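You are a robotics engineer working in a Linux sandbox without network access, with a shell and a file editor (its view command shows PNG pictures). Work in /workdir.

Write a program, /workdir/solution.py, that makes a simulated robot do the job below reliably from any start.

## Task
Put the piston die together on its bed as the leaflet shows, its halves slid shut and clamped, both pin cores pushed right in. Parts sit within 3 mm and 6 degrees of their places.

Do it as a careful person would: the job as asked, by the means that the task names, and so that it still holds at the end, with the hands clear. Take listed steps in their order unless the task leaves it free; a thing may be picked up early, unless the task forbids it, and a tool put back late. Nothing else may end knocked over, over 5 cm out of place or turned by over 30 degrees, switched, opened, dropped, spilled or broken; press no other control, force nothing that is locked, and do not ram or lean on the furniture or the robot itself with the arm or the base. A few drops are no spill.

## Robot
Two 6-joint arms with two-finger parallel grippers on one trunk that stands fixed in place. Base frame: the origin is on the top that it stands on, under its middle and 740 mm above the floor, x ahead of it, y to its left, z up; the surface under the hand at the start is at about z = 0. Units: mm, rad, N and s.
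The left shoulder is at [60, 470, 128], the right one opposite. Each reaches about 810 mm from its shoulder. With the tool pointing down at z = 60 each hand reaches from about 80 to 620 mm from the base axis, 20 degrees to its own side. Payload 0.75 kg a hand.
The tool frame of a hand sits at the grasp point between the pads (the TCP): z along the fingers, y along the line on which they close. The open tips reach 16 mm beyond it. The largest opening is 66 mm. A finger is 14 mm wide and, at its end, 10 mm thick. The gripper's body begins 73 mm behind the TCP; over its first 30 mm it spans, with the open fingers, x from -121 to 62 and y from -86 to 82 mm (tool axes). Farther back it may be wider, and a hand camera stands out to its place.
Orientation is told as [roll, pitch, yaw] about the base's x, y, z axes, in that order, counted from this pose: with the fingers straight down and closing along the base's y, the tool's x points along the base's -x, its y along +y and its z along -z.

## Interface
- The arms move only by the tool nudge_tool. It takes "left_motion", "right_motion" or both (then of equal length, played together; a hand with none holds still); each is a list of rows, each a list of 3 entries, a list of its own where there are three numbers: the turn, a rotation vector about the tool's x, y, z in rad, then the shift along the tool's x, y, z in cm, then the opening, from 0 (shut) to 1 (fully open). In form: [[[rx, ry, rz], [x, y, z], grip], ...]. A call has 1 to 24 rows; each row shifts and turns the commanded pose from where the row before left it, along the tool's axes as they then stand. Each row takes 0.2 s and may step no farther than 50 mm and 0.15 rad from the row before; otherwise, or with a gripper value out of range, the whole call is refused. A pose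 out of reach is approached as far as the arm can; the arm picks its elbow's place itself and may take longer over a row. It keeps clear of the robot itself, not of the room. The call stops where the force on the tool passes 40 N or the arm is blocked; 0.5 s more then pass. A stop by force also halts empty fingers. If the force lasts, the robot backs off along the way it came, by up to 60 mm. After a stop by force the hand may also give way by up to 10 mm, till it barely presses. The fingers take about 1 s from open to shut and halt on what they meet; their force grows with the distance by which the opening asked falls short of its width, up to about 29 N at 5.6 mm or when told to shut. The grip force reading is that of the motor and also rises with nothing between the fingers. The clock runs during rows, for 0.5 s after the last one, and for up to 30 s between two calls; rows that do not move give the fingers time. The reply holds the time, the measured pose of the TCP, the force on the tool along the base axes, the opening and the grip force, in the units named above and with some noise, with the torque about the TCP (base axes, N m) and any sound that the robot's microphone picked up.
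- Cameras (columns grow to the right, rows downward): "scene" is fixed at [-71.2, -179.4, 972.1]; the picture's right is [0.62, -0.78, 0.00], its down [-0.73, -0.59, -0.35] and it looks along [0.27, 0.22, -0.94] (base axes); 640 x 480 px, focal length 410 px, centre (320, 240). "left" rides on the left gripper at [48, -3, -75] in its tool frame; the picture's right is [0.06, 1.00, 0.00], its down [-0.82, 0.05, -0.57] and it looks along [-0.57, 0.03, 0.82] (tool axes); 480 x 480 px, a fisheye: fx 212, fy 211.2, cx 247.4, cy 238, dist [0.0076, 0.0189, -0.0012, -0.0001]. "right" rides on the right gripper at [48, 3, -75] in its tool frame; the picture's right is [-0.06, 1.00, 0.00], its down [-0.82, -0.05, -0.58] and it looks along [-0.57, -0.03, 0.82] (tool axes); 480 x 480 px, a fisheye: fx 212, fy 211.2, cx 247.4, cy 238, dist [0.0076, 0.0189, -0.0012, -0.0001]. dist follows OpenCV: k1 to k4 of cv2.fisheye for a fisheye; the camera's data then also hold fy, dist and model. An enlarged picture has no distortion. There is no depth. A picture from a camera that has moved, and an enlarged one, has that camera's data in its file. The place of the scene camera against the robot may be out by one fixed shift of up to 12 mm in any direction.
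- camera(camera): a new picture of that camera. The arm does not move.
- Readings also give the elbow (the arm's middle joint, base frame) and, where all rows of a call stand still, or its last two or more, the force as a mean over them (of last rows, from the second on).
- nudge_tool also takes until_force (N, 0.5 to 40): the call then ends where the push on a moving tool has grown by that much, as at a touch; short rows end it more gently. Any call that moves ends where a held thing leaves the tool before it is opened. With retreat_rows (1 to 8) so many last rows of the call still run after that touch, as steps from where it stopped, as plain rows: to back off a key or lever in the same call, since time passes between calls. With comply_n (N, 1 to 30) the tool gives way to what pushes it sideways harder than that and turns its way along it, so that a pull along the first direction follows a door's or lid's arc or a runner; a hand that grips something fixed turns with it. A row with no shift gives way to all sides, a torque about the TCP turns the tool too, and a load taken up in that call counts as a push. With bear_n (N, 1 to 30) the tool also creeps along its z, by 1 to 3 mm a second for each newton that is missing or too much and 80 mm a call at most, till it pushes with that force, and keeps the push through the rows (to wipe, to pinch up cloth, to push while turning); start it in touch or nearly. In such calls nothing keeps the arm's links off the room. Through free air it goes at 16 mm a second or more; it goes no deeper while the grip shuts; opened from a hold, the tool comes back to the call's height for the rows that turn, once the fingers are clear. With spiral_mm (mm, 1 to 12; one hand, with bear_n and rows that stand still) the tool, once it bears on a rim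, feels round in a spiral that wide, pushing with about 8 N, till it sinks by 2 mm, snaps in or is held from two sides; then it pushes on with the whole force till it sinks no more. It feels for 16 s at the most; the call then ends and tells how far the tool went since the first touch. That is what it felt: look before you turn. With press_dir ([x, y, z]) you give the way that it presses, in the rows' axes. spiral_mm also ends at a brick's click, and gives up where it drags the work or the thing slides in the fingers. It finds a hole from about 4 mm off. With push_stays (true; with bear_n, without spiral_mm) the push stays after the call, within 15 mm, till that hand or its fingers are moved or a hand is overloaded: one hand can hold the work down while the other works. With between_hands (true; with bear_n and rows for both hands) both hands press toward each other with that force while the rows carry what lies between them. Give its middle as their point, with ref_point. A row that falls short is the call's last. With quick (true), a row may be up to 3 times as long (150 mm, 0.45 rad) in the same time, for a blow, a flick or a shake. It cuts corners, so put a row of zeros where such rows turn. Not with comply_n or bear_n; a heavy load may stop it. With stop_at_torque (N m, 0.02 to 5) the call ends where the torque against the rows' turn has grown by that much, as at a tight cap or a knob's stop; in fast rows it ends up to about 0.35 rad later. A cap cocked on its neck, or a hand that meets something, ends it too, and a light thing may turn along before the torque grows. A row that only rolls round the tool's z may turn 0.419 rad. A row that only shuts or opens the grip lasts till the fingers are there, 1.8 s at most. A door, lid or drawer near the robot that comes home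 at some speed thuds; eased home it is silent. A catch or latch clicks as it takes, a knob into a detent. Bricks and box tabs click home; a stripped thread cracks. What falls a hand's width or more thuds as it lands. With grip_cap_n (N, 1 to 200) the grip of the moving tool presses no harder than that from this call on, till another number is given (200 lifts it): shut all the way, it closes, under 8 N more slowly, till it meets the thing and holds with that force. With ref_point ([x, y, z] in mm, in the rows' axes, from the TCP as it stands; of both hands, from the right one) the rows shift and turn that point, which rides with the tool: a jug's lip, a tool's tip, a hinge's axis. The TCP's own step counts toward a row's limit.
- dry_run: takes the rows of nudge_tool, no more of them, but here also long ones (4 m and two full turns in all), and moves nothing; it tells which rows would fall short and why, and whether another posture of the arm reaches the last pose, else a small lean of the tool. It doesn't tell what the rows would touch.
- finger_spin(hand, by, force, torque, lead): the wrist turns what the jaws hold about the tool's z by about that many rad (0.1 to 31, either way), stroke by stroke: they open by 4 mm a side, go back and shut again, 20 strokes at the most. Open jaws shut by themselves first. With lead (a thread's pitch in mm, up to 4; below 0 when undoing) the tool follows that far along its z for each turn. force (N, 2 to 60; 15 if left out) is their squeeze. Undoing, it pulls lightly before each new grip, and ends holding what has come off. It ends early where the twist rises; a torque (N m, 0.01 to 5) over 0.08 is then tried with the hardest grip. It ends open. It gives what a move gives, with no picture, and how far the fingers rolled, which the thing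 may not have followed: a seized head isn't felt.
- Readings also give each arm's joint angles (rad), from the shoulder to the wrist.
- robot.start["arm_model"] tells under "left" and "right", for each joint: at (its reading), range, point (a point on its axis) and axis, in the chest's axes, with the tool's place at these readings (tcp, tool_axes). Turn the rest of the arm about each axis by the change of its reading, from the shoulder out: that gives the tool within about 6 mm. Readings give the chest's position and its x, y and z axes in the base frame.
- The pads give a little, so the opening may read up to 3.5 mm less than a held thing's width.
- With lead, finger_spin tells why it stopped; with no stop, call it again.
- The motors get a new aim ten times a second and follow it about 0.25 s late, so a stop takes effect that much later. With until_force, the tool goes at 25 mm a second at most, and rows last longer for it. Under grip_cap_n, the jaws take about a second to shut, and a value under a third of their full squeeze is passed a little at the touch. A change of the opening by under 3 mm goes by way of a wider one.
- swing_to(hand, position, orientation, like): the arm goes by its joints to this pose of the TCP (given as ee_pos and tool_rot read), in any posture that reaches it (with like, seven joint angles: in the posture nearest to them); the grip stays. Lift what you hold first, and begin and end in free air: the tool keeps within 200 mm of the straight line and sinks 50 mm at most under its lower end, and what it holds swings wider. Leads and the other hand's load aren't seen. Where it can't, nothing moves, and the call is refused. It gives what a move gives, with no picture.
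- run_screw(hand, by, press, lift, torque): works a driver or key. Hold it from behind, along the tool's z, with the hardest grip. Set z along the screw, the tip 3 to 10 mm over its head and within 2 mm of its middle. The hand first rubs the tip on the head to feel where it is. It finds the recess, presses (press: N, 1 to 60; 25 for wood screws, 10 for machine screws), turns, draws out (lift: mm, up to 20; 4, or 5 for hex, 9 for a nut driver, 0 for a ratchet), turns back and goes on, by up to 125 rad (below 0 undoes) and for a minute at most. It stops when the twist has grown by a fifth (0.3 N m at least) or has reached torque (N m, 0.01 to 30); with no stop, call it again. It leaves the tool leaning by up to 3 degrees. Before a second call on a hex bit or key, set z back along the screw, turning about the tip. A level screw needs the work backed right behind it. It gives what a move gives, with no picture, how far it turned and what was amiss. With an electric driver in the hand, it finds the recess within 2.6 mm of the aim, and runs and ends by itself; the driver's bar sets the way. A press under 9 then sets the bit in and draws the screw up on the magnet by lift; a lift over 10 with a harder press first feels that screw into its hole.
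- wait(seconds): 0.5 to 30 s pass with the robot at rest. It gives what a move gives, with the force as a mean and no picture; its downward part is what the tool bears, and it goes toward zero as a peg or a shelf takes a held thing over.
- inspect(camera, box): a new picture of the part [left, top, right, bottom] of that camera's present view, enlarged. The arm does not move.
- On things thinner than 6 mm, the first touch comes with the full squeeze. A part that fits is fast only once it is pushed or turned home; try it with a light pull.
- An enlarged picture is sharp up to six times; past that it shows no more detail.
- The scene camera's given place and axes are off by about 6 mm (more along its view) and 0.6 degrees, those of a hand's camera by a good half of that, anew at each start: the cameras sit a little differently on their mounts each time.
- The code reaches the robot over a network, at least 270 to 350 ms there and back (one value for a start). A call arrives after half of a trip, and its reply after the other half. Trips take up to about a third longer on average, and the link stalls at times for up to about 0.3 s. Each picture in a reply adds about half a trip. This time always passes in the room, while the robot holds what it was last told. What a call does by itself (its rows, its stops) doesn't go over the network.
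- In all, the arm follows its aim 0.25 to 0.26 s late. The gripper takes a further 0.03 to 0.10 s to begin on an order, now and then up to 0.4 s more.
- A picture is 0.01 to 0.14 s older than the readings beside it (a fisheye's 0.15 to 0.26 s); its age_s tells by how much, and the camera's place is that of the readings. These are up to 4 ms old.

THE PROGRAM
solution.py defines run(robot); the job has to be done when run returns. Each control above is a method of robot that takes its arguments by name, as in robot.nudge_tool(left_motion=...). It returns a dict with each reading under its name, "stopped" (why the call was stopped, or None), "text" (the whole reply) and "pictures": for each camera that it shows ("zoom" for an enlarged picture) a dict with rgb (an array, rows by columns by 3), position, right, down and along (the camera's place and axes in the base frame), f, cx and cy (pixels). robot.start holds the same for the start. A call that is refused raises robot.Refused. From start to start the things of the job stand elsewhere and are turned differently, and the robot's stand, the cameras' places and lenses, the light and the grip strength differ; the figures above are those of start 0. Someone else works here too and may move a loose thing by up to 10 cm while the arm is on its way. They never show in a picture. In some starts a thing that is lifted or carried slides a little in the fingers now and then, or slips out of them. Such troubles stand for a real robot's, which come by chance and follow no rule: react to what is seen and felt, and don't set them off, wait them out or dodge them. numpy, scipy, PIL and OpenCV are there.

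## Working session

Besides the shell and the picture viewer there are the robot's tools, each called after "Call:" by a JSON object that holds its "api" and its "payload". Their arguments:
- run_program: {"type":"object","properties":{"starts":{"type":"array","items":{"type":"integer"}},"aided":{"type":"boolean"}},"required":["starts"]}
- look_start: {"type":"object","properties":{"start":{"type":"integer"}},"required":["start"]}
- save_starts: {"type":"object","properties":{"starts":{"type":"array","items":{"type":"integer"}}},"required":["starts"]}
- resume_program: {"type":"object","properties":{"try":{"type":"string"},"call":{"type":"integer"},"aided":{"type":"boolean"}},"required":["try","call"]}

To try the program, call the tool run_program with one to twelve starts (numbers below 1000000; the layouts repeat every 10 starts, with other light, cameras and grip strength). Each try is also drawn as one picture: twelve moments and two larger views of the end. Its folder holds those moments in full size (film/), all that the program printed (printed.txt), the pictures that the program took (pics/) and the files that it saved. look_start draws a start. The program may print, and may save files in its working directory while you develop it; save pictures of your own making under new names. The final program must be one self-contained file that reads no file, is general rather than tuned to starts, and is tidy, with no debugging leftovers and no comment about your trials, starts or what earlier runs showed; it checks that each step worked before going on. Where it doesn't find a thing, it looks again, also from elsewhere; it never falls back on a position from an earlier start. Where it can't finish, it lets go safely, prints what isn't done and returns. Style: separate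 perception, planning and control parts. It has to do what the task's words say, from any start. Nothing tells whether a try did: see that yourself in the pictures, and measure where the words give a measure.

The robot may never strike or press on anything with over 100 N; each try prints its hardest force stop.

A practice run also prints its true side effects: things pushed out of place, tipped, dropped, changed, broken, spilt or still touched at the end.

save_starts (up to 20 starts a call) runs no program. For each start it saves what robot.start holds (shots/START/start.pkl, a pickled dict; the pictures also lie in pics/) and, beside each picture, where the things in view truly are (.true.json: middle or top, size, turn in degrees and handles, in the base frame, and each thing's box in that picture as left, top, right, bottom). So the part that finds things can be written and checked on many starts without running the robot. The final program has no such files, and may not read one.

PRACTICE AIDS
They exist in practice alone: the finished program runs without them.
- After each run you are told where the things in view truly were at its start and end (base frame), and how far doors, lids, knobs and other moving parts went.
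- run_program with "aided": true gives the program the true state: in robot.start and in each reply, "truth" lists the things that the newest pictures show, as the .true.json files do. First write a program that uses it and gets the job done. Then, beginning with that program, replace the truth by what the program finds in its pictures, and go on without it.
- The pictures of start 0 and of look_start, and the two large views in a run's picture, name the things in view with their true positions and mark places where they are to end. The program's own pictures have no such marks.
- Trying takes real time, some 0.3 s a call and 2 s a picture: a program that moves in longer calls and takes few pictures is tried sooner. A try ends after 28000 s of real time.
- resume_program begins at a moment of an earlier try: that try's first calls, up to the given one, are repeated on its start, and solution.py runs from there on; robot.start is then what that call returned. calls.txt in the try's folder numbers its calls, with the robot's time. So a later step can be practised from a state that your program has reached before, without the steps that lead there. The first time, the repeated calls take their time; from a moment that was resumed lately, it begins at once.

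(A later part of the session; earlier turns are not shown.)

```bash
cd /workdir; cat src/30_vision.py src/35_find.py
```

```text
# =============================================================================================
# Perception: fitting models to the edges in pictures
# =============================================================================================

class Placement:
    """A pose to be estimated, with what was believed of it before: a mean and its information."""

    def __init__(self, pose, spread=None, axes=None):
        self.pose = self.prior = pose
        self.information = None if spread is None else information_of(spread, axes)
        self.covariance = None


def information_of(spread, axes=None):
    """Information of spreads along and about three axes (mm, degrees)."""
    spread = np.r_[spread[:3], np.radians(spread[3:])]
    frame = np.kron(np.eye(2), np.eye(3) if axes is None else axes)
    return frame @ np.diag(spread ** -2.0) @ frame.T


class Body:
    """A mesh at a placement. One that isn't matched only hides what lies behind it."""

    def __init__(self, mesh, placement, matched=True, offset=None):
        self.mesh, self.placement, self.matched = mesh, placement, matched
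        self.offset = offset or Pose()

    @property
    def pose(self):
        return self.placement.pose @ self.offset


class Picture:
    """One camera picture with its lens. Points are given in the camera's own axes."""

    def __init__(self, data, table=(5.0, 0.16, 0.34), wide=True):
        self.rgb = data["rgb"]
        self.size = np.array(self.rgb.shape[1::-1])
        self.focal = np.array([data["f"], data.get("fy", data["f"])], float)
        self.centre = np.array([data["cx"], data["cy"]], float) - 0.5
        self.distortion = data["dist"] if data.get("model") == "fisheye" else None
        self.logs = np.log(cv2.GaussianBlur(self.rgb.astype(np.float32), (0, 0), 0.7) + 12.0)
        red, green, blue = self.logs.transpose(2, 0, 1)
        self.colours = np.dstack([self.logs.mean(2), red - green, green - blue])
        wooden = ((np.abs(self.colours - [5.1, 0.17, 0.34]) < [0.7, 0.13, 0.14])).all(2)
        self.table = np.median(self.colours[wooden], 0) if wide and wooden.sum() > 2000 else table

    def without_dark(self):
        """A copy in which all that is much darker than the table looks alike."""
        flat = copy.copy(self)
        flat.logs = np.dstack([np.clip(self.colours[..., 0] - self.table[0], -0.6, -0.25) * 3] * 3)
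        return flat

    def _bent(self, angle):
        return angle * (1 + sum(k * angle ** (2 * i + 2) for i, k in enumerate(self.distortion)))

    def project(self, points):
        if self.distortion is None:
            return self.centre + self.focal * points[..., :2] / np.maximum(points[..., 2:], 1e-3)
        radius = np.linalg.norm(points[..., :2], axis=-1, keepdims=True) + 1e-9
        angle = np.arctan2(radius, points[..., 2:])
        return self.centre + self.focal * self._bent(angle) * points[..., :2] / radius

    def rays(self, pixels):
        flat = (np.asarray(pixels, float) - self.centre) / self.focal
        if self.distortion is None:
            return unit(np.c_[flat, np.ones(len(flat))])
        radius = np.linalg.norm(flat, axis=1, keepdims=True) + 1e-9
        angles = np.linspace(0, 1.8, 400)
        angle = np.interp(radius, self._bent(angles), angles)
        return np.c_[np.sin(angle) * flat / radius, np.cos(angle)]

    def shows(self, pixels, margin=3):
        inside = ((pixels > margin) & (pixels < self.size - 1 - margin)).all(-1)
        if self.distortion is not None:
            inside &= np.linalg.norm(pixels - self.centre, axis=-1) < 240 - margin
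        return inside

    def sample(self, image, pixels):
        grid = pixels.astype(np.float32)
        return cv2.remap(image, grid[..., 0], grid[..., 1], cv2.INTER_LINEAR,
                         borderMode=cv2.BORDER_REPLICATE)

    def likeness(self, pixels, material):
        """How much the colour at a grid of pixels is like the material's, from 0 to 1."""
        middle, spread = COLOURS[material]
        miss = (((self.sample(self.colours, pixels) - self.table - middle) / spread) ** 2).sum(-1)
        return (1 / (1 + (miss / 2) ** 2)).astype(np.float32)


def cast(bodies, eye, rays):
    """What each ray meets first: its distance, the body's number, the normal and the material."""
    depth, owner = np.full(len(rays), 1e5), np.full(len(rays), -1)
    normal, material = np.zeros((len(rays), 3)), np.zeros(len(rays), int)
    for number, body in enumerate(bodies):
        pose = body.pose
        distance, face = body.mesh.cast(pose.inverse(eye), rays @ pose.R)
        closer = distance < depth
        depth[closer], owner[closer] = distance[closer], number
        normal[closer] = body.mesh.normals[face[closer]] @ pose.R.T
        material[closer] = body.mesh.materials[face[closer]]
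    return depth, owner, normal, material


class EdgePoints:
    """Points along those edges of the bodies that should show in a picture."""

    def __init__(self, picture, camera, bodies, spacing=6.0):
        self.picture, self.camera, self.bodies = picture, camera, bodies
        found = [self._candidates(number, body, spacing)
                 for number, body in enumerate(bodies) if body.matched]
        self.owner, self.edge, self.fraction, self.local, self.tangent = (
            np.concatenate(column) for column in zip(*found))
        self.materials = np.zeros((len(self.owner), 2), int)
        self.normal = np.zeros((len(self.owner), 2))
        seen = self.in_camera()
        self.keep(picture.shows(picture.project(seen)) & (seen[:, 2] > 5))
        self._keep_visible()

    def __len__(self):
        return len(self.owner)

    def _candidates(self, number, body, spacing):
        mesh, to_camera = body.mesh, self.camera.pose.inverse @ body.pose
        eye = to_camera.inverse.t
        facing = (mesh.normals @ eye > mesh.offsets)[mesh.edge_faces]
        edges = np.flatnonzero((facing[:, 0] != facing[:, 1]) | (mesh.sharp & facing.all(1)))
        start, end = (mesh.points[mesh.edges[edges, k]] for k in range(2))
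        pixels = np.linalg.norm(unit(end - eye) - unit(start - eye), axis=1) * self.picture.focal[0]
        counts = np.diff(np.r_[0, np.floor(np.cumsum(pixels / spacing) + 0.5)]).astype(int)
        which = np.repeat(np.arange(len(edges)), counts)
        rank = np.arange(len(which)) - np.repeat(np.cumsum(counts) - counts, counts)
        fraction = (rank + 0.5) / counts[which]
        span = (end - start)[which]
        return (np.full(len(which), number), edges[which], fraction,
                start[which] + fraction[:, None] * span, unit(span))

    def keep(self, mask):
        for name in ("owner", "edge", "fraction", "local", "tangent", "materials", "normal"):
            setattr(self, name, getattr(self, name)[mask])

    def in_world(self, along=0.0):
        points = self.local + along * self.tangent
        for number in np.unique(self.owner):
            points[self.owner == number] = self.bodies[number].pose(points[self.owner == number])
        return points

    def in_camera(self, along=0.0):
        return self.camera.pose.inverse(self.in_world(along))

    def pixels(self):
        return self.picture.project(self.in_camera())

    def _keep_visible(self):
        """Looks just beside each point on both sides, and keeps it where the two differ."""
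        pose, count = self.camera.pose, len(self)
        seen = self.in_camera()
        pixels, distance = self.picture.project(seen), np.linalg.norm(seen, axis=1)
        along = unit(self.picture.project(self.in_camera(0.05)) - pixels)
        self.normal = along[:, ::-1] * [1, -1]
        beside = np.concatenate([pixels - 0.7 * self.normal, pixels + 0.7 * self.normal])
        rays = self.picture.rays(beside) @ pose.R.T
        rays, depth, owner, normal, material = (value.reshape(2, count, *value.shape[1:])
                                                for value in (rays, *cast(self.bodies, pose.t, rays)))
        slack = 0.4 + 2.0 * distance / self.picture.focal[0]
        off_face = np.abs(((pose(seen) - pose.t - rays * depth[..., None]) * normal).sum(2))
        own = owner == self.owner
        unhidden = ((depth > distance - slack) | (off_face < np.where(own, 0.8, 0.05))).all(0) & own.any(0)
        differs = ((material[0] != material[1]) | ((normal[0] * normal[1]).sum(1) < 0.87)
                   | (np.abs(depth[0] - depth[1]) > 2 * slack + 1.5))
        self.materials = material.T
        self.keep(unhidden & differs)

    def profiles(self, reach):
        """At each pixel up to `reach` across each point: the strength of the picture's edges,
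        whether one runs the right way there, and the brightness."""
        pixels, steps = self.pixels(), np.arange(-reach - 2, reach + 3)
        line = pixels[:, None] + steps[None, :, None] * self.normal[:, None]
        along = self.normal[:, None, ::-1] * [1, -1]
        rows = [self.picture.sample(self.picture.logs, line + k * along) for k in (-1.5, 0, 1.5)]
        colour = sum(rows) / 3
        change = colour[:, 2:] - colour[:, :-2]
        light = change.mean(2)
        strength = np.sqrt(light ** 2 + 3.0 * ((change - light[..., None]) ** 2).sum(2))
        lengthwise = np.abs(rows[2] - rows[0]).mean(2)[:, 1:-1]
        aligned = (strength > 0.9 * lengthwise) & self.picture.shows(line[:, 1:-1], 1)
        return strength, aligned, np.exp(colour).mean(2)

    def search(self, reach, hypotheses=3):
        """Notes the picture's best edges across each point, and how much each is to be trusted."""
        strength, aligned, brightness = self.profiles(reach)
        middle = strength[:, 1:-1]
        peak = (middle > strength[:, :-2]) & (middle >= strength[:, 2:]) & aligned[:, 1:-1]
        trust = np.where(peak, np.clip((middle - 0.025) / (middle + 0.08), 0, 1), 0)
        steepness = np.log((strength + 1e-4) * (brightness[:, 2:] + brightness[:, :-2]))
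        before, middle, after = steepness[:, :-2], steepness[:, 1:-1], steepness[:, 2:]
        place = np.arange(-reach, reach + 1) + np.clip(
            0.5 * (before - after) / np.minimum(before - 2 * middle + after, -0.1), -1.3, 1.3)
        rank = trust * np.exp(-0.5 * (np.arange(-reach, reach + 1) / reach) ** 2)
        best = np.argsort(-rank, axis=1)[:, :hypotheses]
        self.trust = np.take_along_axis(trust, best, 1)
        self.found = (np.where(self.trust > 0, np.take_along_axis(place, best, 1), 0)
                      + (self.pixels() * self.normal).sum(1)[:, None])

    def misses(self):
        return self.found - (self.pixels() * self.normal).sum(1)[:, None]

    def pull(self, blur):
        """Each point's weight and its way to the edges that it may belong to, in pixels."""
        miss = self.misses()
        share = self.trust * np.exp(-0.5 * (miss / blur) ** 2)
        total = share.sum(1)
        return total / (total + 0.15), (share * miss).sum(1) / (total + 1e-9)

    def slopes(self):
        """For each free placement, how its six steps move each point across its edge."""
        seen, world, pose = self.in_camera(), self.in_world(), self.camera.pose
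        here = self.picture.project(seen)
        slope = np.stack([((self.picture.project(seen + 0.01 * axis) - here) * self.normal).sum(1)
                          for axis in np.eye(3)], 1) * 100 @ pose.R.T
        result = {}
        if self.camera.information is not None:
            result[self.camera] = -np.c_[slope, np.cross(world - pose.t, slope)]
        for number in np.unique(self.owner):
            placement = self.bodies[number].placement
            if placement.information is not None:
                own = (self.owner == number)[:, None]
                rows = own * np.c_[slope, np.cross(world - placement.pose.t, slope)]
                result[placement] = result.get(placement, 0) + rows
        return result

    def support(self, body=None, within=1.3):
        """How many of a body's points lie on an edge of the picture, and how many were sought."""
        own = np.ones(len(self), bool) if body is None else self.owner == self.bodies.index(body)
        hit = ((self.trust > 0.1) & (np.abs(self.misses()) < within)).any(1)
        return int((hit & own).sum()), int(own.sum())


def adjust(point_sets, blurs):
    """Moves all free placements till the points lie on the edges found, ever more narrowly."""
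    for blur in blurs:
        terms = [(points.slopes(), *points.pull(blur)) for points in point_sets if len(points)]
        free = list({placement: None for slopes, _, _ in terms for placement in slopes})
        if not free:
            return
        slots = {placement: slice(6 * i, 6 * i + 6) for i, placement in enumerate(free)}
        matrix, vector = np.zeros((6 * len(free),) * 2), np.zeros(6 * len(free))
        for slopes, weight, way in terms:
            rows = np.zeros((len(way), len(vector)))
            for placement, block in slopes.items():
                rows[:, slots[placement]] = block
            weight = weight / (1.5 * max(blur, 1.0)) ** 2
            matrix += rows.T @ (rows * weight[:, None])
            vector += rows.T @ (weight * way)
        for placement, slot in slots.items():
            matrix[slot, slot] += placement.information
            vector[slot] += placement.information @ placement.prior.minus(placement.pose)
        covariance = np.linalg.inv(matrix)
        step = covariance @ vector
        for placement, slot in slots.items():
            placement.pose = placement.pose.stepped(step[slot])
            placement.covariance = covariance[slot, slot]


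def fit(views, reaches=(10, 4), spacing=6.0):
    """Fits the free placements to views (picture, camera, bodies); gives their edge points."""
    for reach in reaches:
        point_sets = [EdgePoints(picture, camera, bodies, spacing)
                      for picture, camera, bodies in views]
        for points in point_sets:
            if len(points):
                points.search(int(reach))
            else:
                points.trust = points.found = np.zeros((0, 1))
        adjust(point_sets, np.geomspace(reach / 2, max(0.8, reach / 8), 6))
    return point_sets


def best_shift(points, reach):
    """The shift in the picture, up to `reach` pixels, that lays the most points on edges."""
    strength, aligned, _ = points.profiles(int(reach * 1.5))
    score = (strength / (strength + 0.15) * aligned).astype(np.float32)
    score = cv2.GaussianBlur(cv2.dilate(score, np.ones((1, 3))), (7, 1), 1.5)
    score -= cv2.blur(score, (21, 1))
    steps = np.arange(-reach, reach + 1, max(1, reach // 20))
    shifts = np.stack(np.meshgrid(steps, steps), -1).reshape(-1, 2)
    column = np.rint(points.normal @ shifts.T).astype(int) + score.shape[1] // 2
    return shifts[np.argmax(np.take_along_axis(score, column, 1).sum(0))]
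# =============================================================================================
# Perception: finding things and keeping track of them
# =============================================================================================

# How far a thing's place may be from the last estimate (mm and degrees, along and about x, y, z).
FIXED = (0.15, 0.15, 0.02, 0.01, 0.01, 0.1)
STANDING = (1.5, 1.5, 0.3, 0.2, 0.2, 1.5)
SEATED = (0.4, 0.4, 0.4, 0.7, 0.7, 0.7)
GUESSED = (6.0, 6.0, 0.3, 0.2, 0.2, 10.0)
FREE = (4.0, 4.0, 4.0, 6.0, 6.0, 6.0)


def covariance_of(spread):
    return np.linalg.inv(information_of(spread))


class Thing:
    """A part or fixture on the bench; its pose is None while it isn't known to lie anywhere."""

    def __init__(self, name):
        self.name, self.kind = name, KINDS[name]
        self.pose = self.covariance = self.drift = self.lost_at = None
        self.loose = name != "bed" and name not in SEATS
        self.sighted = self.doubted = self.fitted = self.fallen = False
        self.way_out = UP

    def put(self, pose, spread, drift):
        self.pose, self.covariance, self.drift = pose, covariance_of(spread), drift
        self.doubted = False

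    def lose(self, at):
        self.pose, self.lost_at, self.way_out = None, at, UP

    def body(self, matched=True):
        placement = Placement(self.pose)
        if matched and self.drift is not None:
            placement.information = np.linalg.inv(self.covariance + covariance_of(self.drift))
        return Body(self.kind.mesh, placement, matched)

    @property
    def centre(self):
        return self.pose(self.kind.mesh.centre)


class View:
    """A picture, the camera's placement, and the bodies that ride with the camera."""

    def __init__(self, picture, camera, riders):
        self.picture, self.camera, self.riders = picture, camera, riders

    def fixed(self):
        camera = Placement(self.camera.pose)
        return View(self.picture, camera,
                    [Body(body.mesh, camera, False, body.offset) for body in self.riders])

    def with_bodies(self, bodies):
        return self.picture, self.camera, bodies + self.riders

    def pixels(self, points):
        return self.picture.project(self.camera.pose.inverse(points))

    def sees(self, pixels, known=()):
        """Whether a grid of pixels lies in the picture, clear of the gripper and known bodies."""
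        grid = np.stack(np.meshgrid(*(np.arange(1.5, n, 4) for n in self.picture.size)), -1)
        pose = self.camera.pose
        rays = self.picture.rays(grid.reshape(-1, 2)) @ pose.R.T
        clear = (cast(self.riders + list(known), pose.t, rays)[1] < 0).reshape(grid.shape[:2])
        near = self.picture.sample(cv2.blur(clear.astype(np.float32), (2, 2), anchor=(0, 0)), (pixels - 3.5) / 4)
        return (near > 0.8) & self.picture.shows(pixels)

    def colour_match(self, body, others):
        """How well the visible surface of a body has its colours, and how much of it is visible."""
        kind_points = body.mesh.points[body.mesh.fans]
        random = np.random.default_rng(0)
        area = np.linalg.norm(np.cross(*(kind_points[:, k] - kind_points[:, 0] for k in (1, 2))), axis=1)
        chosen = kind_points[random.choice(len(area), 400, p=area / area.sum())]
        points = body.pose((random.dirichlet([1, 1, 1], 400)[:, :, None] * chosen).sum(1))
        eye, pixels = self.camera.pose.t, self.pixels(points)
        rays = unit(points - eye)
        on_body = cast([body], eye, rays)[1] == 0
        _, owner, _, materials = cast([body] + others + self.riders, eye, rays)
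        seen = (owner == 0) & self.picture.shows(pixels)
        likeness = np.zeros(len(points))
        for material in np.unique(materials[seen]):
            own = seen & (materials == material)
            likeness[own] = self.picture.likeness(pixels[None, own], material)[0]
        return likeness.sum() / max(seen.sum(), 1), seen.sum() / max(on_body.sum(), 1)


def aim_camera(view, bodies, reach):
    """Turns the camera so that the bodies' edges shift onto the picture's."""
    points = EdgePoints(*view.with_bodies(bodies), 8.0)
    if len(points) > 20:
        middle = points.pixels().mean(0)
        old, new = view.picture.rays([middle, middle + best_shift(points, reach)])
        view.camera.pose = view.camera.pose @ Pose(R=turn(np.cross(new, old)))


class Search:
    """Looks for a kind of thing in a view, by laying its outline over a map of the colours."""

    AREA = (-90.0, 560.0, -560.0, 560.0)

    def __init__(self, view, kind, height, known):
        self.eye, self.kind, self.height = view.camera.pose.t, kind, height
        x0, x1, y0, y1 = self.AREA
        self.corner, self.cell = np.array([x0, y0]), kind.spacing / 0.8
        self.reach = int(1.25 * kind.whole.radius / self.cell) + 6
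        grid = np.stack(np.meshgrid(np.arange(x0, x1, self.cell), np.arange(y0, y1, self.cell),
                                    [height], indexing="ij"), -1)[:, :, 0]
        pixels = view.pixels(grid)
        seen = view.sees(pixels, known) & (unit(self.eye - grid)[..., 2] > 0.55)
        self.maps = {material: np.where(seen, view.picture.likeness(pixels, material),
                                        np.float32(0.55 if material == TABLE else 0.15))
                     for material in [TABLE, *np.unique(kind.looks[1])]}

    def _templates(self, pose, eye):
        """For each material, weights that reward it where it should show: the table's round about."""
        points, materials, reach = pose(self.kind.looks[0]), self.kind.looks[1], self.reach
        order = np.argsort(points[:, 2])
        flat = eye + (points - eye) * (self.height - eye[2]) / np.minimum(points[:, 2:] - eye[2], -20)
        cells = np.rint((flat[order, :2] - pose(self.kind.whole.centre)[:2]) / self.cell)
        cells = np.clip(cells.astype(int) + reach, 0, 2 * reach)
        shown = np.zeros((2 * reach + 1,) * 2, np.uint8)
        shown[cells[:, 0], cells[:, 1]] = materials[order]
        inside = (shown != TABLE).astype(np.uint8)
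        halo = cv2.dilate(inside, np.ones((9, 9))) > cv2.dilate(inside, np.ones((3, 3)))
        counts = {material: (shown == material).sum() for material in self.maps if material != TABLE}
        total = sum(math.sqrt(count) for count in counts.values())
        weights = {material: 0.5 * (shown == material) / (math.sqrt(max(count, 1)) * total)
                   for material, count in counts.items()}
        weights[TABLE] = 0.5 * (halo / halo.sum() - inside / inside.sum())
        return weights

    def _score(self, maps, weights):
        return sum(cv2.filter2D(maps[material], -1, weights[material].astype(np.float32),
                                borderType=cv2.BORDER_REPLICATE) for material in maps)

    def _resting(self, R, cell, floor):
        middle = self.corner + self.cell * np.array(cell) - (R @ self.kind.whole.centre)[:2]
        return Pose(np.r_[middle, floor - (self.kind.whole.points @ R[2]).min()], R)

    def _seeds(self, turns, floor, count):
        """The cells where the thing, seen from straight above, fits best in some turn."""
        merit = np.max([self._score(self.maps, self._templates(self._resting(R, (0, 0), floor),
                                                               np.r_[self.corner, 1e5]))
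                        for R in turns[::2]], 0)
        merit = cv2.GaussianBlur(merit, (0, 0), 1.0)
        peaks = np.argwhere(merit == cv2.dilate(merit, np.ones((self.reach // 2 * 2 + 1,) * 2)))
        return [cell for cell in peaks[np.argsort(-merit[tuple(peaks.T)])[:count]]
                if merit[tuple(cell)] > 0.6 * merit.max()]

    def matches(self, turns, floor, seeds=4):
        """(score, pose) of the best place round each seed for each turn."""
        found, play = [], self.reach // 2
        for cell in self._seeds(turns, floor, seeds):
            low = np.maximum(cell - self.reach - play, 0)
            window = tuple(slice(*ends) for ends in zip(low, cell + self.reach + play + 1))
            maps = {material: image[window] for material, image in self.maps.items()}
            for R in turns:
                score = self._score(maps, self._templates(self._resting(R, cell, floor), self.eye))
                best = low + np.unravel_index(score.argmax(), score.shape)
                found.append((float(score.max()), self._resting(R, best, floor)))
        return found


def turns_of(kind, rest=np.eye(3), span=360.0):
    """The different turns of a thing that rests this way up."""
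    upright = abs(rest[2, 2]) > 0.9
    if upright and kind.repeats == 0:
        return [rest]
    span = min(span, 360.0 / kind.repeats if upright else 360.0)
    count = math.ceil(span / np.clip(800 / kind.whole.radius, 6, 20))
    return [about_z(span * ((k + 0.5) / count - 0.5)) @ rest for k in range(count)]


def candidates(views, kind, turns, known, floor=0.0, count=5):
    """The likeliest distinct poses of a kind of thing in the views, beside the known bodies."""
    height = floor + np.ptp(kind.whole.points @ turns[0][2]) / 2
    found = [match for view in views for match in Search(view, kind, height, known).matches(turns, floor)]
    best = []
    for score, pose in sorted(found, key=lambda match: -match[0]):
        apart = [pose.minus(other) for other in best]
        if score > 0.25 and all(np.linalg.norm(step[:3]) > 12 or np.linalg.norm(step[3:]) > 0.5
                                for step in apart):
            best.append(pose)
        if len(best) == count:
            break
    return best


def judge(views, mesh, placement, others, reaches=(8, 4, 3)):
    """Fits a body to views whose cameras are known. Gives its share of edges that are found
    and how well its colours match, in the views that show enough of it."""
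    body = Body(mesh, placement)
    views = [view.fixed() for view in views]
    views = [view for view in views if view.colour_match(body, others)[1] > 0.25]
    if not views:
        return 0.0, 0.0
    point_sets = fit([view.with_bodies([body] + others) for view in views], reaches, 3.0)
    hit, sought = np.sum([points.support(body) for points in point_sets], 0)
    colour, visible = np.array([view.colour_match(body, others) for view in views]).T
    return hit / max(sought, 15), float(colour @ visible / max(visible.sum(), 1e-6))


def find_leaflet(views, known):
    """The leaflet's pose: its foot is where, ahead of the bed, bare table gives way to paper."""
    cell, corner = 4.0, np.array([200.0, -480.0])
    grid = np.stack(np.meshgrid(np.arange(corner[0], 660, cell), np.arange(corner[1], 481, cell),
                                [0.0], indexing="ij"), -1)[:, :, 0]
    paper, count = 0.0, 0.3
    for view in views:
        pixels = view.pixels(grid)
        seen = view.sees(pixels, known)
        paper = paper + seen * (view.picture.likeness(pixels, CREAM) - view.picture.likeness(pixels, TABLE))
        count = count + seen
    paper = np.float32(paper / count)
    offsets = np.stack(np.meshgrid(np.arange(-40, 41), np.arange(-70, 71), [0], indexing="ij"), -1)[:, :, 0]
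    best = (0.0, None)
    for yaw in np.arange(-26, 26.1, 1.5):
        x, y, _ = np.moveaxis(cell * offsets @ about_z(yaw), -1, 0)
        card, round_about = (x > 0) & (x < 30) & (abs(y) < 214), (abs(x) < 30) & (abs(y) < 260)
        score = cv2.filter2D(paper, -1, np.float32(2.0 * card - round_about) / round_about.sum(),
                             borderType=cv2.BORDER_CONSTANT)
        if score.max() > best[0]:
            x, y = corner + cell * np.array(np.unravel_index(score.argmax(), score.shape))
            best = (score.max(), placed(x, y, 0, yaw))
    return best[1] if best[0] > 0.15 else None
```

```bash
cd /workdir; cat src/40_eye.py src/45_plan.py
```

```text
# =============================================================================================
# Perception: the camera on a hand
# =============================================================================================

# How far a held thing may have moved in the fingers, along and about the tool's axes.
GRIPPED = (0.3, 0.3, 0.5, 0.7, 1.2, 0.7)
CLOSED_ON = (1.5, 1.5, 0.4, 2.0, 2.0, 4.0)
SLIPPED = (1.5, 0.6, 4.0, 2.0, 8.0, 2.0)


class Bench:
    """What is known of the things on the table."""

    def __init__(self):
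        self.bed, self.leaflet = Thing("bed"), None
        self.things = [self.bed]

    def add(self, name):
        self.things.append(Thing(name))
        return self.things[-1]

    def known(self, *but):
        return [thing for thing in self.things if thing.pose is not None and thing not in but]

    def missing(self):
        return [thing for thing in self.things if thing.pose is None or thing.doubted]

    def scenery(self, *but):
        card = [Body(KINDS["leaflet"].mesh, Placement(self.leaflet), False)] if self.leaflet else []
        return card + [thing.body(False) for thing in self.known(*but) if not thing.doubted]

    def find(self, thing, views, rests=(np.eye(3),), floor=0.0):
        """Seeks a thing that lies one of these ways up. A rack brings its parts with it."""
        kind, others, best = thing.kind, self.scenery(thing), (0.0, None)
        for rest in rests:
            for pose in candidates(views, kind, turns_of(kind, rest), others, floor):
                placement = Placement(pose, GUESSED)
                edges, colour = judge(views, kind.whole, placement, others)
                if edges > 0.62 and colour > 0.5 and edges + colour > best[0]:
                    best = (edges + colour, placement.pose)
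                if best[0] > 1.5:
                    break
        if best[0]:
            thing.put(best[1], (2.0, 2.0, 0.3, 0.2, 0.2, 2.0), STANDING if thing.loose else FIXED)
            for name, seat in SEATS.get(thing.name, []):
                self.add(name).put(thing.pose @ seat, (2.0, 2.0, 0.4, 0.7, 0.7, 2.0), SEATED)
        return best[0] > 0


def gripper_bodies(placement, tool, gap, matched=False):
    """The gripper's bodies, where the tool has this pose within the placement."""
    sides = [tool @ side @ Pose([0, gap / 2, 0]) for side in (Pose(), MIRROR)]
    return ([Body(FINGER, placement, matched, side) for side in sides]
            + [Body(KNUCKLE, placement, False, side) for side in sides]
            + [Body(PALM, placement, False, tool)])


class Eye:
    """Keeps an arm's calibration, the things' places and the held thing's pose up to date."""

    def __init__(self, robot, bench, arm):
        self.robot, self.bench, self.arm, self.calibration = robot, bench, arm, arm.calibration
        self.lens, self.last = Picture(robot.start["pictures"][arm.hand]), None
        self.finger_pictures = []
        self.measure_fingers(self.lens)

    def snap(self, focus=None, size=170):
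        """A new view: the whole picture, or the part round a point enlarged."""
        arm = self.arm
        if focus is None:
            data = self.robot.camera(camera=arm.hand)["pictures"][arm.hand]
        else:
            pixel = self.lens.project(self.calibration.camera(arm.angles).pose.inverse(focus))
            corner = np.clip(pixel - size / 2, 60, 420 - size).astype(int)
            box = np.r_[corner, corner + size].tolist()
            data = self.robot.inspect(camera=arm.hand, box=box)["pictures"]["zoom"]
        picture = Picture(data, self.lens.table, focus is None)
        if focus is None:
            self.lens = picture
        camera, tool = self.calibration.camera(arm.angles), self.calibration.camera_in_tool.inverse
        riders = gripper_bodies(camera, tool, arm.gap)
        if arm.held:
            riders.append(Body(arm.held.kind.mesh, camera, False, tool @ arm.hold))
        self.last = View(picture, camera, riders)
        return self.last

    def locate(self, view, widen=1.0):
        """Fits the camera and the known things to a view. Tells whether that worked."""
        things = self.bench.known()
        bodies = [thing.body(not thing.doubted) for thing in things]
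        spread = np.sqrt(np.diag(np.linalg.inv(view.camera.information)))
        reach = widen * 3 * view.picture.focal[0] * (spread[:3].max() / 200 + spread[3:].max())
        aim_camera(view, bodies, int(np.clip(reach, 8, 60)))
        points, = fit([view.with_bodies(bodies)], (8 * widen, 4, 3), 5.0)
        hit, sought = points.support()
        if hit < 30 or hit < 0.5 * sought:
            view.camera.pose = view.camera.prior
            return False
        self.calibration.learn(self.arm.angles, view.camera)
        for thing, body in zip(things, bodies):
            hit, sought = points.support(body)
            thing.sighted = sought >= 12 and hit >= 0.55 * sought
            if thing.sighted and thing.drift is not None:
                thing.pose, thing.covariance = body.pose, body.placement.covariance
            elif thing.loose and not thing.fitted and sought >= 25 and hit < 0.35 * sought:
                thing.doubted = True
        return True

    def locate_by_bed(self, view):
        """Finds the bed in a view whose camera may be far from where it is thought to be."""
        bed, forecast = self.bench.bed, view.camera.pose
        for apparent in candidates([view], bed.kind, turns_of(bed.kind, span=48), [], count=3):
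            placement = Placement(bed.pose or apparent, None if bed.pose else (40, 40, 0.01, 0.01, 0.01, 20))
            view.camera.pose = placement.pose @ apparent.inverse @ forecast
            body = Body(bed.kind.mesh, placement)
            aim_camera(view, [body], 20)
            hit, sought = fit([view.with_bodies([body])], (16, 12, 8, 5, 3), 4.0)[0].support()
            if hit > 60 and hit > 0.65 * sought:
                bed.pose = body.pose
                view.camera.information = self.calibration.loosen_base(self.arm.angles)
                view.camera.prior = forecast
                fit([view.with_bodies([bed.body()])], (4, 3), 4.0)
                self.calibration.learn(self.arm.angles, view.camera)
                return True
        view.camera.pose = forecast
        return False

    def look(self, focus=None):
        """Takes a picture and learns from it. Gives the view, or None if it couldn't be placed."""
        view = self.snap(focus)
        located = self.calibration.anchored and (self.locate(view) or self.locate(view, 2.5))
        if not located and focus is None:
            located = self.locate_by_bed(view)
        return view if located else None

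    def measure(self, thing, poses):
        """Looks closely at a thing just let go of, and fits it from the first of the poses, or from
        another that suits the picture much better. Gives the pose, or None if it isn't there."""
        view, mesh = self.look(poses[0](thing.kind.mesh.centre)) or self.last, thing.kind.mesh
        best = (0.3, None)
        for pose in poses:
            placement = Placement(pose, (0.5, 0.5, 1.0, 1.0, 1.0, 1.0))
            edges, colour = judge([view], mesh, placement, self.bench.scenery(), (6, 3))
            if edges - 0.12 * (pose is not poses[0]) > best[0] and colour > 0.2:
                best = (edges, placement.pose)
            if best[0] > 0.68:
                break
        return best[1]

    def measure_fingers(self, picture):
        """Learns where the empty fingers lie before the camera: first from their bare outline."""
        self.finger_pictures.append((picture, self.arm.gap))
        mount, camera, fits = self.calibration.mount, Placement(Pose()), []
        for first, reaches in ((Pose(), (24, 16, 10, 5)), (self.calibration.fingers, (4,))):
            placement = Placement(Pose(), (4.0, 4.0, 4.0, 0.4, 0.4, 0.4))
            placement.pose = mount.inverse @ first @ mount
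            views = [(picture, camera, gripper_bodies(placement, mount.inverse, gap, True))
                     for picture, gap in self.finger_pictures]
            fit([(picture.without_dark(), *rest) for picture, *rest in views], reaches, 4.0)
            fits.append((sum(points.support()[0] for points in fit(views, (3, 2), 4.0)), placement))
        self.calibration.fingers = mount @ max(fits, key=lambda one: one[0])[1].pose @ mount.inverse

    def _fit_held(self, view, spread, reaches, first=Pose()):
        """Fits the held part to a view. Gives its edges found and sought, and its pose in the tool."""
        arm, camera = self.arm, Placement(view.camera.pose)
        tool = camera.pose @ self.calibration.camera_in_tool.inverse
        placement = Placement(tool @ Pose(PAD), spread, tool.R)
        placement.pose = placement.pose @ first
        body = Body(arm.held.kind.mesh, placement, True, Pose(-PAD) @ arm.gripped)
        others = self.bench.scenery() + gripper_bodies(Placement(tool), Pose(), arm.gap)
        points, = fit([(view.picture, camera, [body] + others)], reaches, 4.0)
        return (*points.support(within=1.6), tool.inverse @ body.pose)

    def see_gripped(self, view):
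        """Finds how the fingers have moved the part in closing on it."""
        self.see_held(view, CLOSED_ON)
        self.arm.gripped = self.arm.hold

    def see_held(self, view, spread=GRIPPED):
        """Finds how the held part lies in the fingers. Tells whether it shows there."""
        arm = self.arm
        hit, sought, hold = self._fit_held(view, spread, (8, 5, 3))
        firsts = [Pose()] if hit > 0.6 * sought else [placed(yaw=-4), placed(yaw=4)] + [
            Pose([0, 0, z], about_y(lean)) for z in (0, 4) for lean in (0, -12, 12)]
        slipped = max((self._fit_held(view, SLIPPED, (16, 10, 6, 3), first) for first in firsts),
                      key=lambda one: one[0] / (one[1] + 20))
        if slipped[0] / (slipped[1] + 20) > max(hit / (sought + 20) + 0.08, 0.42):
            hit, sought, hold = slipped
            arm.gripped = hold
        shows = hit > max(15, 0.4 * sought)
        arm.hold = hold if shows else arm.hold
        return shows
# =============================================================================================
# Planning: grasps and routes
# =============================================================================================

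ALL_ROUND = tuple(range(0, 360, 15))
ALONG_X, ALONG_Y = (90, 270), (0, 180)
LEANS = (0, 10, -10, 20, -20, 32, -32)

# For each part: where the fingertips close on it, at which turns about its z, its width there,
# and the leans of the hand about the line of closing.
GRIPS = {
    "side core": [((0, 11.8, 21.0), ALONG_Y, 10.9, LEANS)],
    "wedge core": [((0, 0, 15.0), ALONG_X, 38.2, LEANS)],
    "left half": [((-6, 30.5, 42.0), ALONG_Y, 11.5, LEANS[:5])],
    "right half": [((-6, -30.5, 42.0), ALONG_Y, 11.5, LEANS[:5])],
    "clamp": [((0, 0, 26.5), ALONG_X, 15.8, LEANS), ((0, 0, 24.0), ALONG_Y, 30.0, LEANS)],
    "pin core": [((0, 0, 10.0), ALONG_Y, 21.2, [90 + lean for lean in LEANS])],
    "dowel": [((0, 0, 20.5), ALL_ROUND, 9.9, LEANS)],
    "ring insert": [((0, 0, 7.0), ALL_ROUND, 51.8, LEANS[:5])],
    "foam filter": [((0, 0, 13.5), ALL_ROUND, 24.0, LEANS)],
    "crown die": [((0, 0, 16.0), ALL_ROUND, 37.7, LEANS)],
    "pouring cup": [((0, 0, 35.0), ALL_ROUND, 41.5, LEANS)],
    "feeder sleeve": [((0, 0, 23.0), ALL_ROUND, 26.1, LEANS)],
}

# How far apart the fingertips stand to press on the rim of a hollow part.
RIMS = {"ring insert": 46, "crown die": 31, "pouring cup": 38, "feeder sleeve": 20}

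# The squeeze for parts that may not bear the full one (N).
GENTLY = {"foam filter": 10}

HULLS = [Mesh(moved(finger_faces(), Pose([0, 0, FINGERTIPS[2] - 16]))), KNUCKLE]
BODY_HULLS = [Mesh(prism(rectangle(-121, 62, -86, 86), -135, -71, BLACK)),
              Mesh(prism(oblong(55, 55), -260, -135, BLACK))]


def robot_points():
    """Points on the trunk's pole and on the arms' bases, in the base frame."""
    pole = [at_height(circle(radius, -0.17 * max(z - 40, 0)), z)
            for z in range(0, 420, 8) for radius in [52 if z < 40 else 36 if z < 100 else 22]]
    bases = [at_height(circle(radius, 60, y, 72), z) for y in (-470, 470)
             for z in range(0, 200, 8) for radius in ((105, 95, 85, 75) if z < 24 else (70,))]
    return np.concatenate(pole + bases)


ROBOT_POINTS = robot_points()


class Obstacles:
    """Points on all that the gripper must keep clear of."""

    def __init__(self, bench, base, *but):
        low = [thing.pose(thing.kind.points) for thing in bench.known(*but)]
        tall = [base(ROBOT_POINTS)] + ([bench.leaflet(KINDS["leaflet"].points)] if bench.leaflet else [])
        self.low, self.tall = np.concatenate(low + [np.zeros((1, 3))]), np.concatenate(tall)

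    @staticmethod
    def _distance(points, tool, opening):
        local = tool.inverse(points[np.abs(points[:, :2] - tool.t[:2]).max(1) < 230])
        beside = np.c_[local[:, 0], np.abs(local[:, 1]) - opening / 2, local[:, 2]]
        least = 30.0
        for hulls, cloud in ((HULLS, beside), (BODY_HULLS, local)):
            for hull in hulls:
                near = cloud[((cloud > hull.low - least) & (cloud < hull.high + least)).all(1)]
                if len(near):
                    least = min(least, (near @ hull.normals.T - hull.offsets).max(1).min())
        return least

    def room(self, tool, opening):
        """How far the gripper is from the things and the table, and, less a margin, from the rest."""
        lowest = min(tool(hull.points + [0, side * opening / 2, 0])[:, 2].min()
                     for hull in HULLS[:1] + BODY_HULLS for side in (-1, 1))
        return min(self._distance(self.low, tool, opening), 3 * lowest, self.headroom(tool, opening))

    def headroom(self, tool, opening):
        return (self._distance(self.tall, tool, opening) - 4) / 2

    def height_near(self, *places):
        """The height of the tallest thing near the line through the places."""
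        tops = [HALF_HEIGHT]
        for start, end in zip(places, places[1:]):
            along = np.clip((self.low[:, :2] - start[:2]) @ unit(end[:2] - start[:2]),
                            0, np.linalg.norm(end[:2] - start[:2]))
            off = self.low[:, :2] - start[:2] - along[:, None] * unit(end[:2] - start[:2])
            tops.append(self.low[np.linalg.norm(off, axis=1) < 100, 2].max(initial=0))
        return max(tops)


def line(start, end, step=35.0):
    """Poses along a straight move, one for each row."""
    change = end.minus(start)
    count = math.ceil(max(np.linalg.norm(change[:3]) / step, np.linalg.norm(change[3:]) / 0.12,
                          1e-6))
    return [start.toward(end, k / count) for k in range(1, count + 1)]


def posture_for(calibration, pose):
    """The joint angles for a pose with the elbow up and the forearm unrolled."""
    linkage = calibration.linkage
    reach = (pose.t - 200 * pose.R[:, 2] - linkage.points[1])[:2]
    home = (linkage.points[4] - linkage.points[1])[:2]
    waist = linkage.home[0] + linkage.axes[0, 2] * math.radians(wrap(math.degrees(
        math.atan2(reach[1], reach[0]) - math.atan2(home[1], home[0]))))
    guess = np.array([waist, 0.0, 1.6, 0.0, 1.5, 0.0])
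    tool, jacobian = linkage.forward(guess)
    twist = tool.R.T @ pose.R
    guess[5] = math.radians(Pose(R=twist).yaw) * np.sign(jacobian[3:, 5] @ tool.R[:, 2])
    angles = calibration.angles_for(pose, guess)
    angles[5] = wrap(angles[5], 2 * math.pi)
    return angles


def strain(calibration, pose):
    """How near a pose takes the arm to the ends of its joints: 0 if far, infinite if beyond."""
    angles = posture_for(calibration, pose)
    margins = np.min([angles - calibration.linkage.range[:, 0], calibration.linkage.range[:, 1] - angles], 0)
    margins[2] = min(margins[2], 0.6 * angles[2] - 0.1)
    missed = np.linalg.norm(calibration.tool(angles).t - pose.t) > 1
    return math.inf if missed or margins.min() < 0.08 else 12 * np.maximum(0.35 - margins, 0).sum()


def sweep(calibration, start, end):
    """Poses along the straight line from start to end, turning each joint the way that it can."""
    first, last = posture_for(calibration, start), posture_for(calibration, end)
    change = end.minus(start)
    count = 1 + math.ceil(max(np.linalg.norm(change[:3]) / 38, np.linalg.norm(change[3:]) / 0.125,
                              abs(last[5] - first[5]) / 0.14))
    shares = np.r_[(np.arange(count) + 0.5) / count, 1]
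    turns = [calibration.tool(first + share * (last - first)).R for share in shares[:-1]] + [end.R]
    return [Pose(start.t + share * change[:3], R) for share, R in zip(shares, turns)]


def routes(calibration, obstacles, start, end, hanging):
    """Ways from start to end: up, over the things and round the tall obstacles, and down.
    Those with room to spare come first."""
    middle = np.array([220.0, np.clip((start.t[1] + end.t[1]) / 2, -220, 220), 0.0])
    out = np.array([220.0, np.clip(start.t[1], -260, 260), 0.0])
    back = np.array([220.0, np.clip(end.t[1], -260, 260), 0.0])
    cramped = []
    for stops in ([], [Pose(middle, start.R)], [Pose(middle, end.R)], [Pose(out, start.R), Pose(back, end.R)],
                  [Pose(middle, start.R), Pose(middle, end.R)]):
        corners = [start] + stops + [end]
        height = obstacles.height_near(*(corner.t for corner in corners)) + hanging + 25
        corners = [corner.shifted(UP * max(0.0, height - corner.t[2])) for corner in corners]
        over = [pose for here, there in zip(corners, corners[1:]) for pose in sweep(calibration, here, there)]
        room = min(obstacles.headroom(pose, FULL_GAP) for pose in over)
        poses = line(start, corners[0], 25) + over + line(corners[-1], end, 20)
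        if room > min(8, *(obstacles.headroom(corners[k], FULL_GAP) - 1 for k in (0, -1))):
            yield poses
        else:
            cramped.append((room, poses))
    yield from (poses for _, poses in sorted(cramped, key=lambda one: -one[0]))


def vantages(calibration, obstacles, point, side):
    """Poses of the tool from which its camera looks down on a point of the table."""
    for share in (0.0, 0.4):
        x, y = point[:2] + share * ([220, 150 * side] - point[:2])
        poses = [Pose([x, y, 170], about_z(side * yaw) @ POINTING_DOWN) for yaw in (-20, -80, 40, -140)]
        yield from [pose for pose in poses
                    if strain(calibration, pose) < 3 and obstacles.headroom(pose, FULL_GAP) > 4][:2]


class Grasp:
    """A way to move a part: the tool's pose on it, the openings in which the fingers come and go,
    and the turn about its z that the part is to end with."""

    def __init__(self, pose, width):
        self.pose, self.width, self.release = pose, width, min(width + 7, FULL_GAP)
        self.cost = self.opening = self.spin = None


def levelled(thing):
    """A thing's pose; a round one that lies is rolled so that its y is level and its x points down."""
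    if thing.kind.repeats or thing.pose.tilt < 45 or thing.pose.tilt > 135:
        return thing.pose
    across = unit(np.cross(UP, thing.pose.R[:, 2]))
    return Pose(thing.pose.t, np.c_[np.cross(across, thing.pose.R[:, 2]), across, thing.pose.R[:, 2]])


def plan_grasps(calibration, obstacles, thing, places):
    """Ways to take a thing from where it lies through the places, the best first."""
    costs = {}

    def cost_of(tool, opening, rises):
        key = (*np.round(tool.t, 1), *np.round(tool.R, 2).flat, opening)
        if key not in costs:
            lean = 180 - tool.tilt
            costs[key] = math.inf if lean > 50 else lean / 8 + max(
                strain(calibration, tool.shifted(UP * rise)) for rise in (0, 65))
            if math.isfinite(costs[key]):
                room = min(obstacles.room(tool.shifted(UP * rise), opening) for rise in rises)
                costs[key] += 16 / (min(room, 10) + 1) if room > 0.3 else 40 - 4 * room
        return costs[key]

    grasps, repeats = [], thing.kind.repeats
    for point, spins, width, leans in GRIPS[thing.name]:
        for spin, lean in itertools.product(spins, leans):
            R = about_z(spin) @ POINTING_DOWN @ about_y(lean)
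            grasp = Grasp(Pose(point - R @ PAD, R), width)
            grasp.cost, grasp.opening = min(
                (cost_of(thing.pose @ grasp.pose, opening, (0, 8, 20, 40)) + extra, opening)
                for opening, extra in ((min(width + 14, FULL_GAP), 0), (grasp.release, 2)))
            if math.isfinite(grasp.cost):
                cost, grasp.spin = min(
                    (max(cost_of(place @ placed(yaw=turned_by) @ grasp.pose, grasp.release, (0, 10, 25))
                         for place in places), turned_by)
                    for turned_by in (range(0, 360, 360 // repeats) if repeats else ALL_ROUND))
                grasp.cost += cost
                grasps.append(grasp)
    return sorted((grasp for grasp in grasps if grasp.cost < 75), key=lambda grasp: grasp.cost)
```

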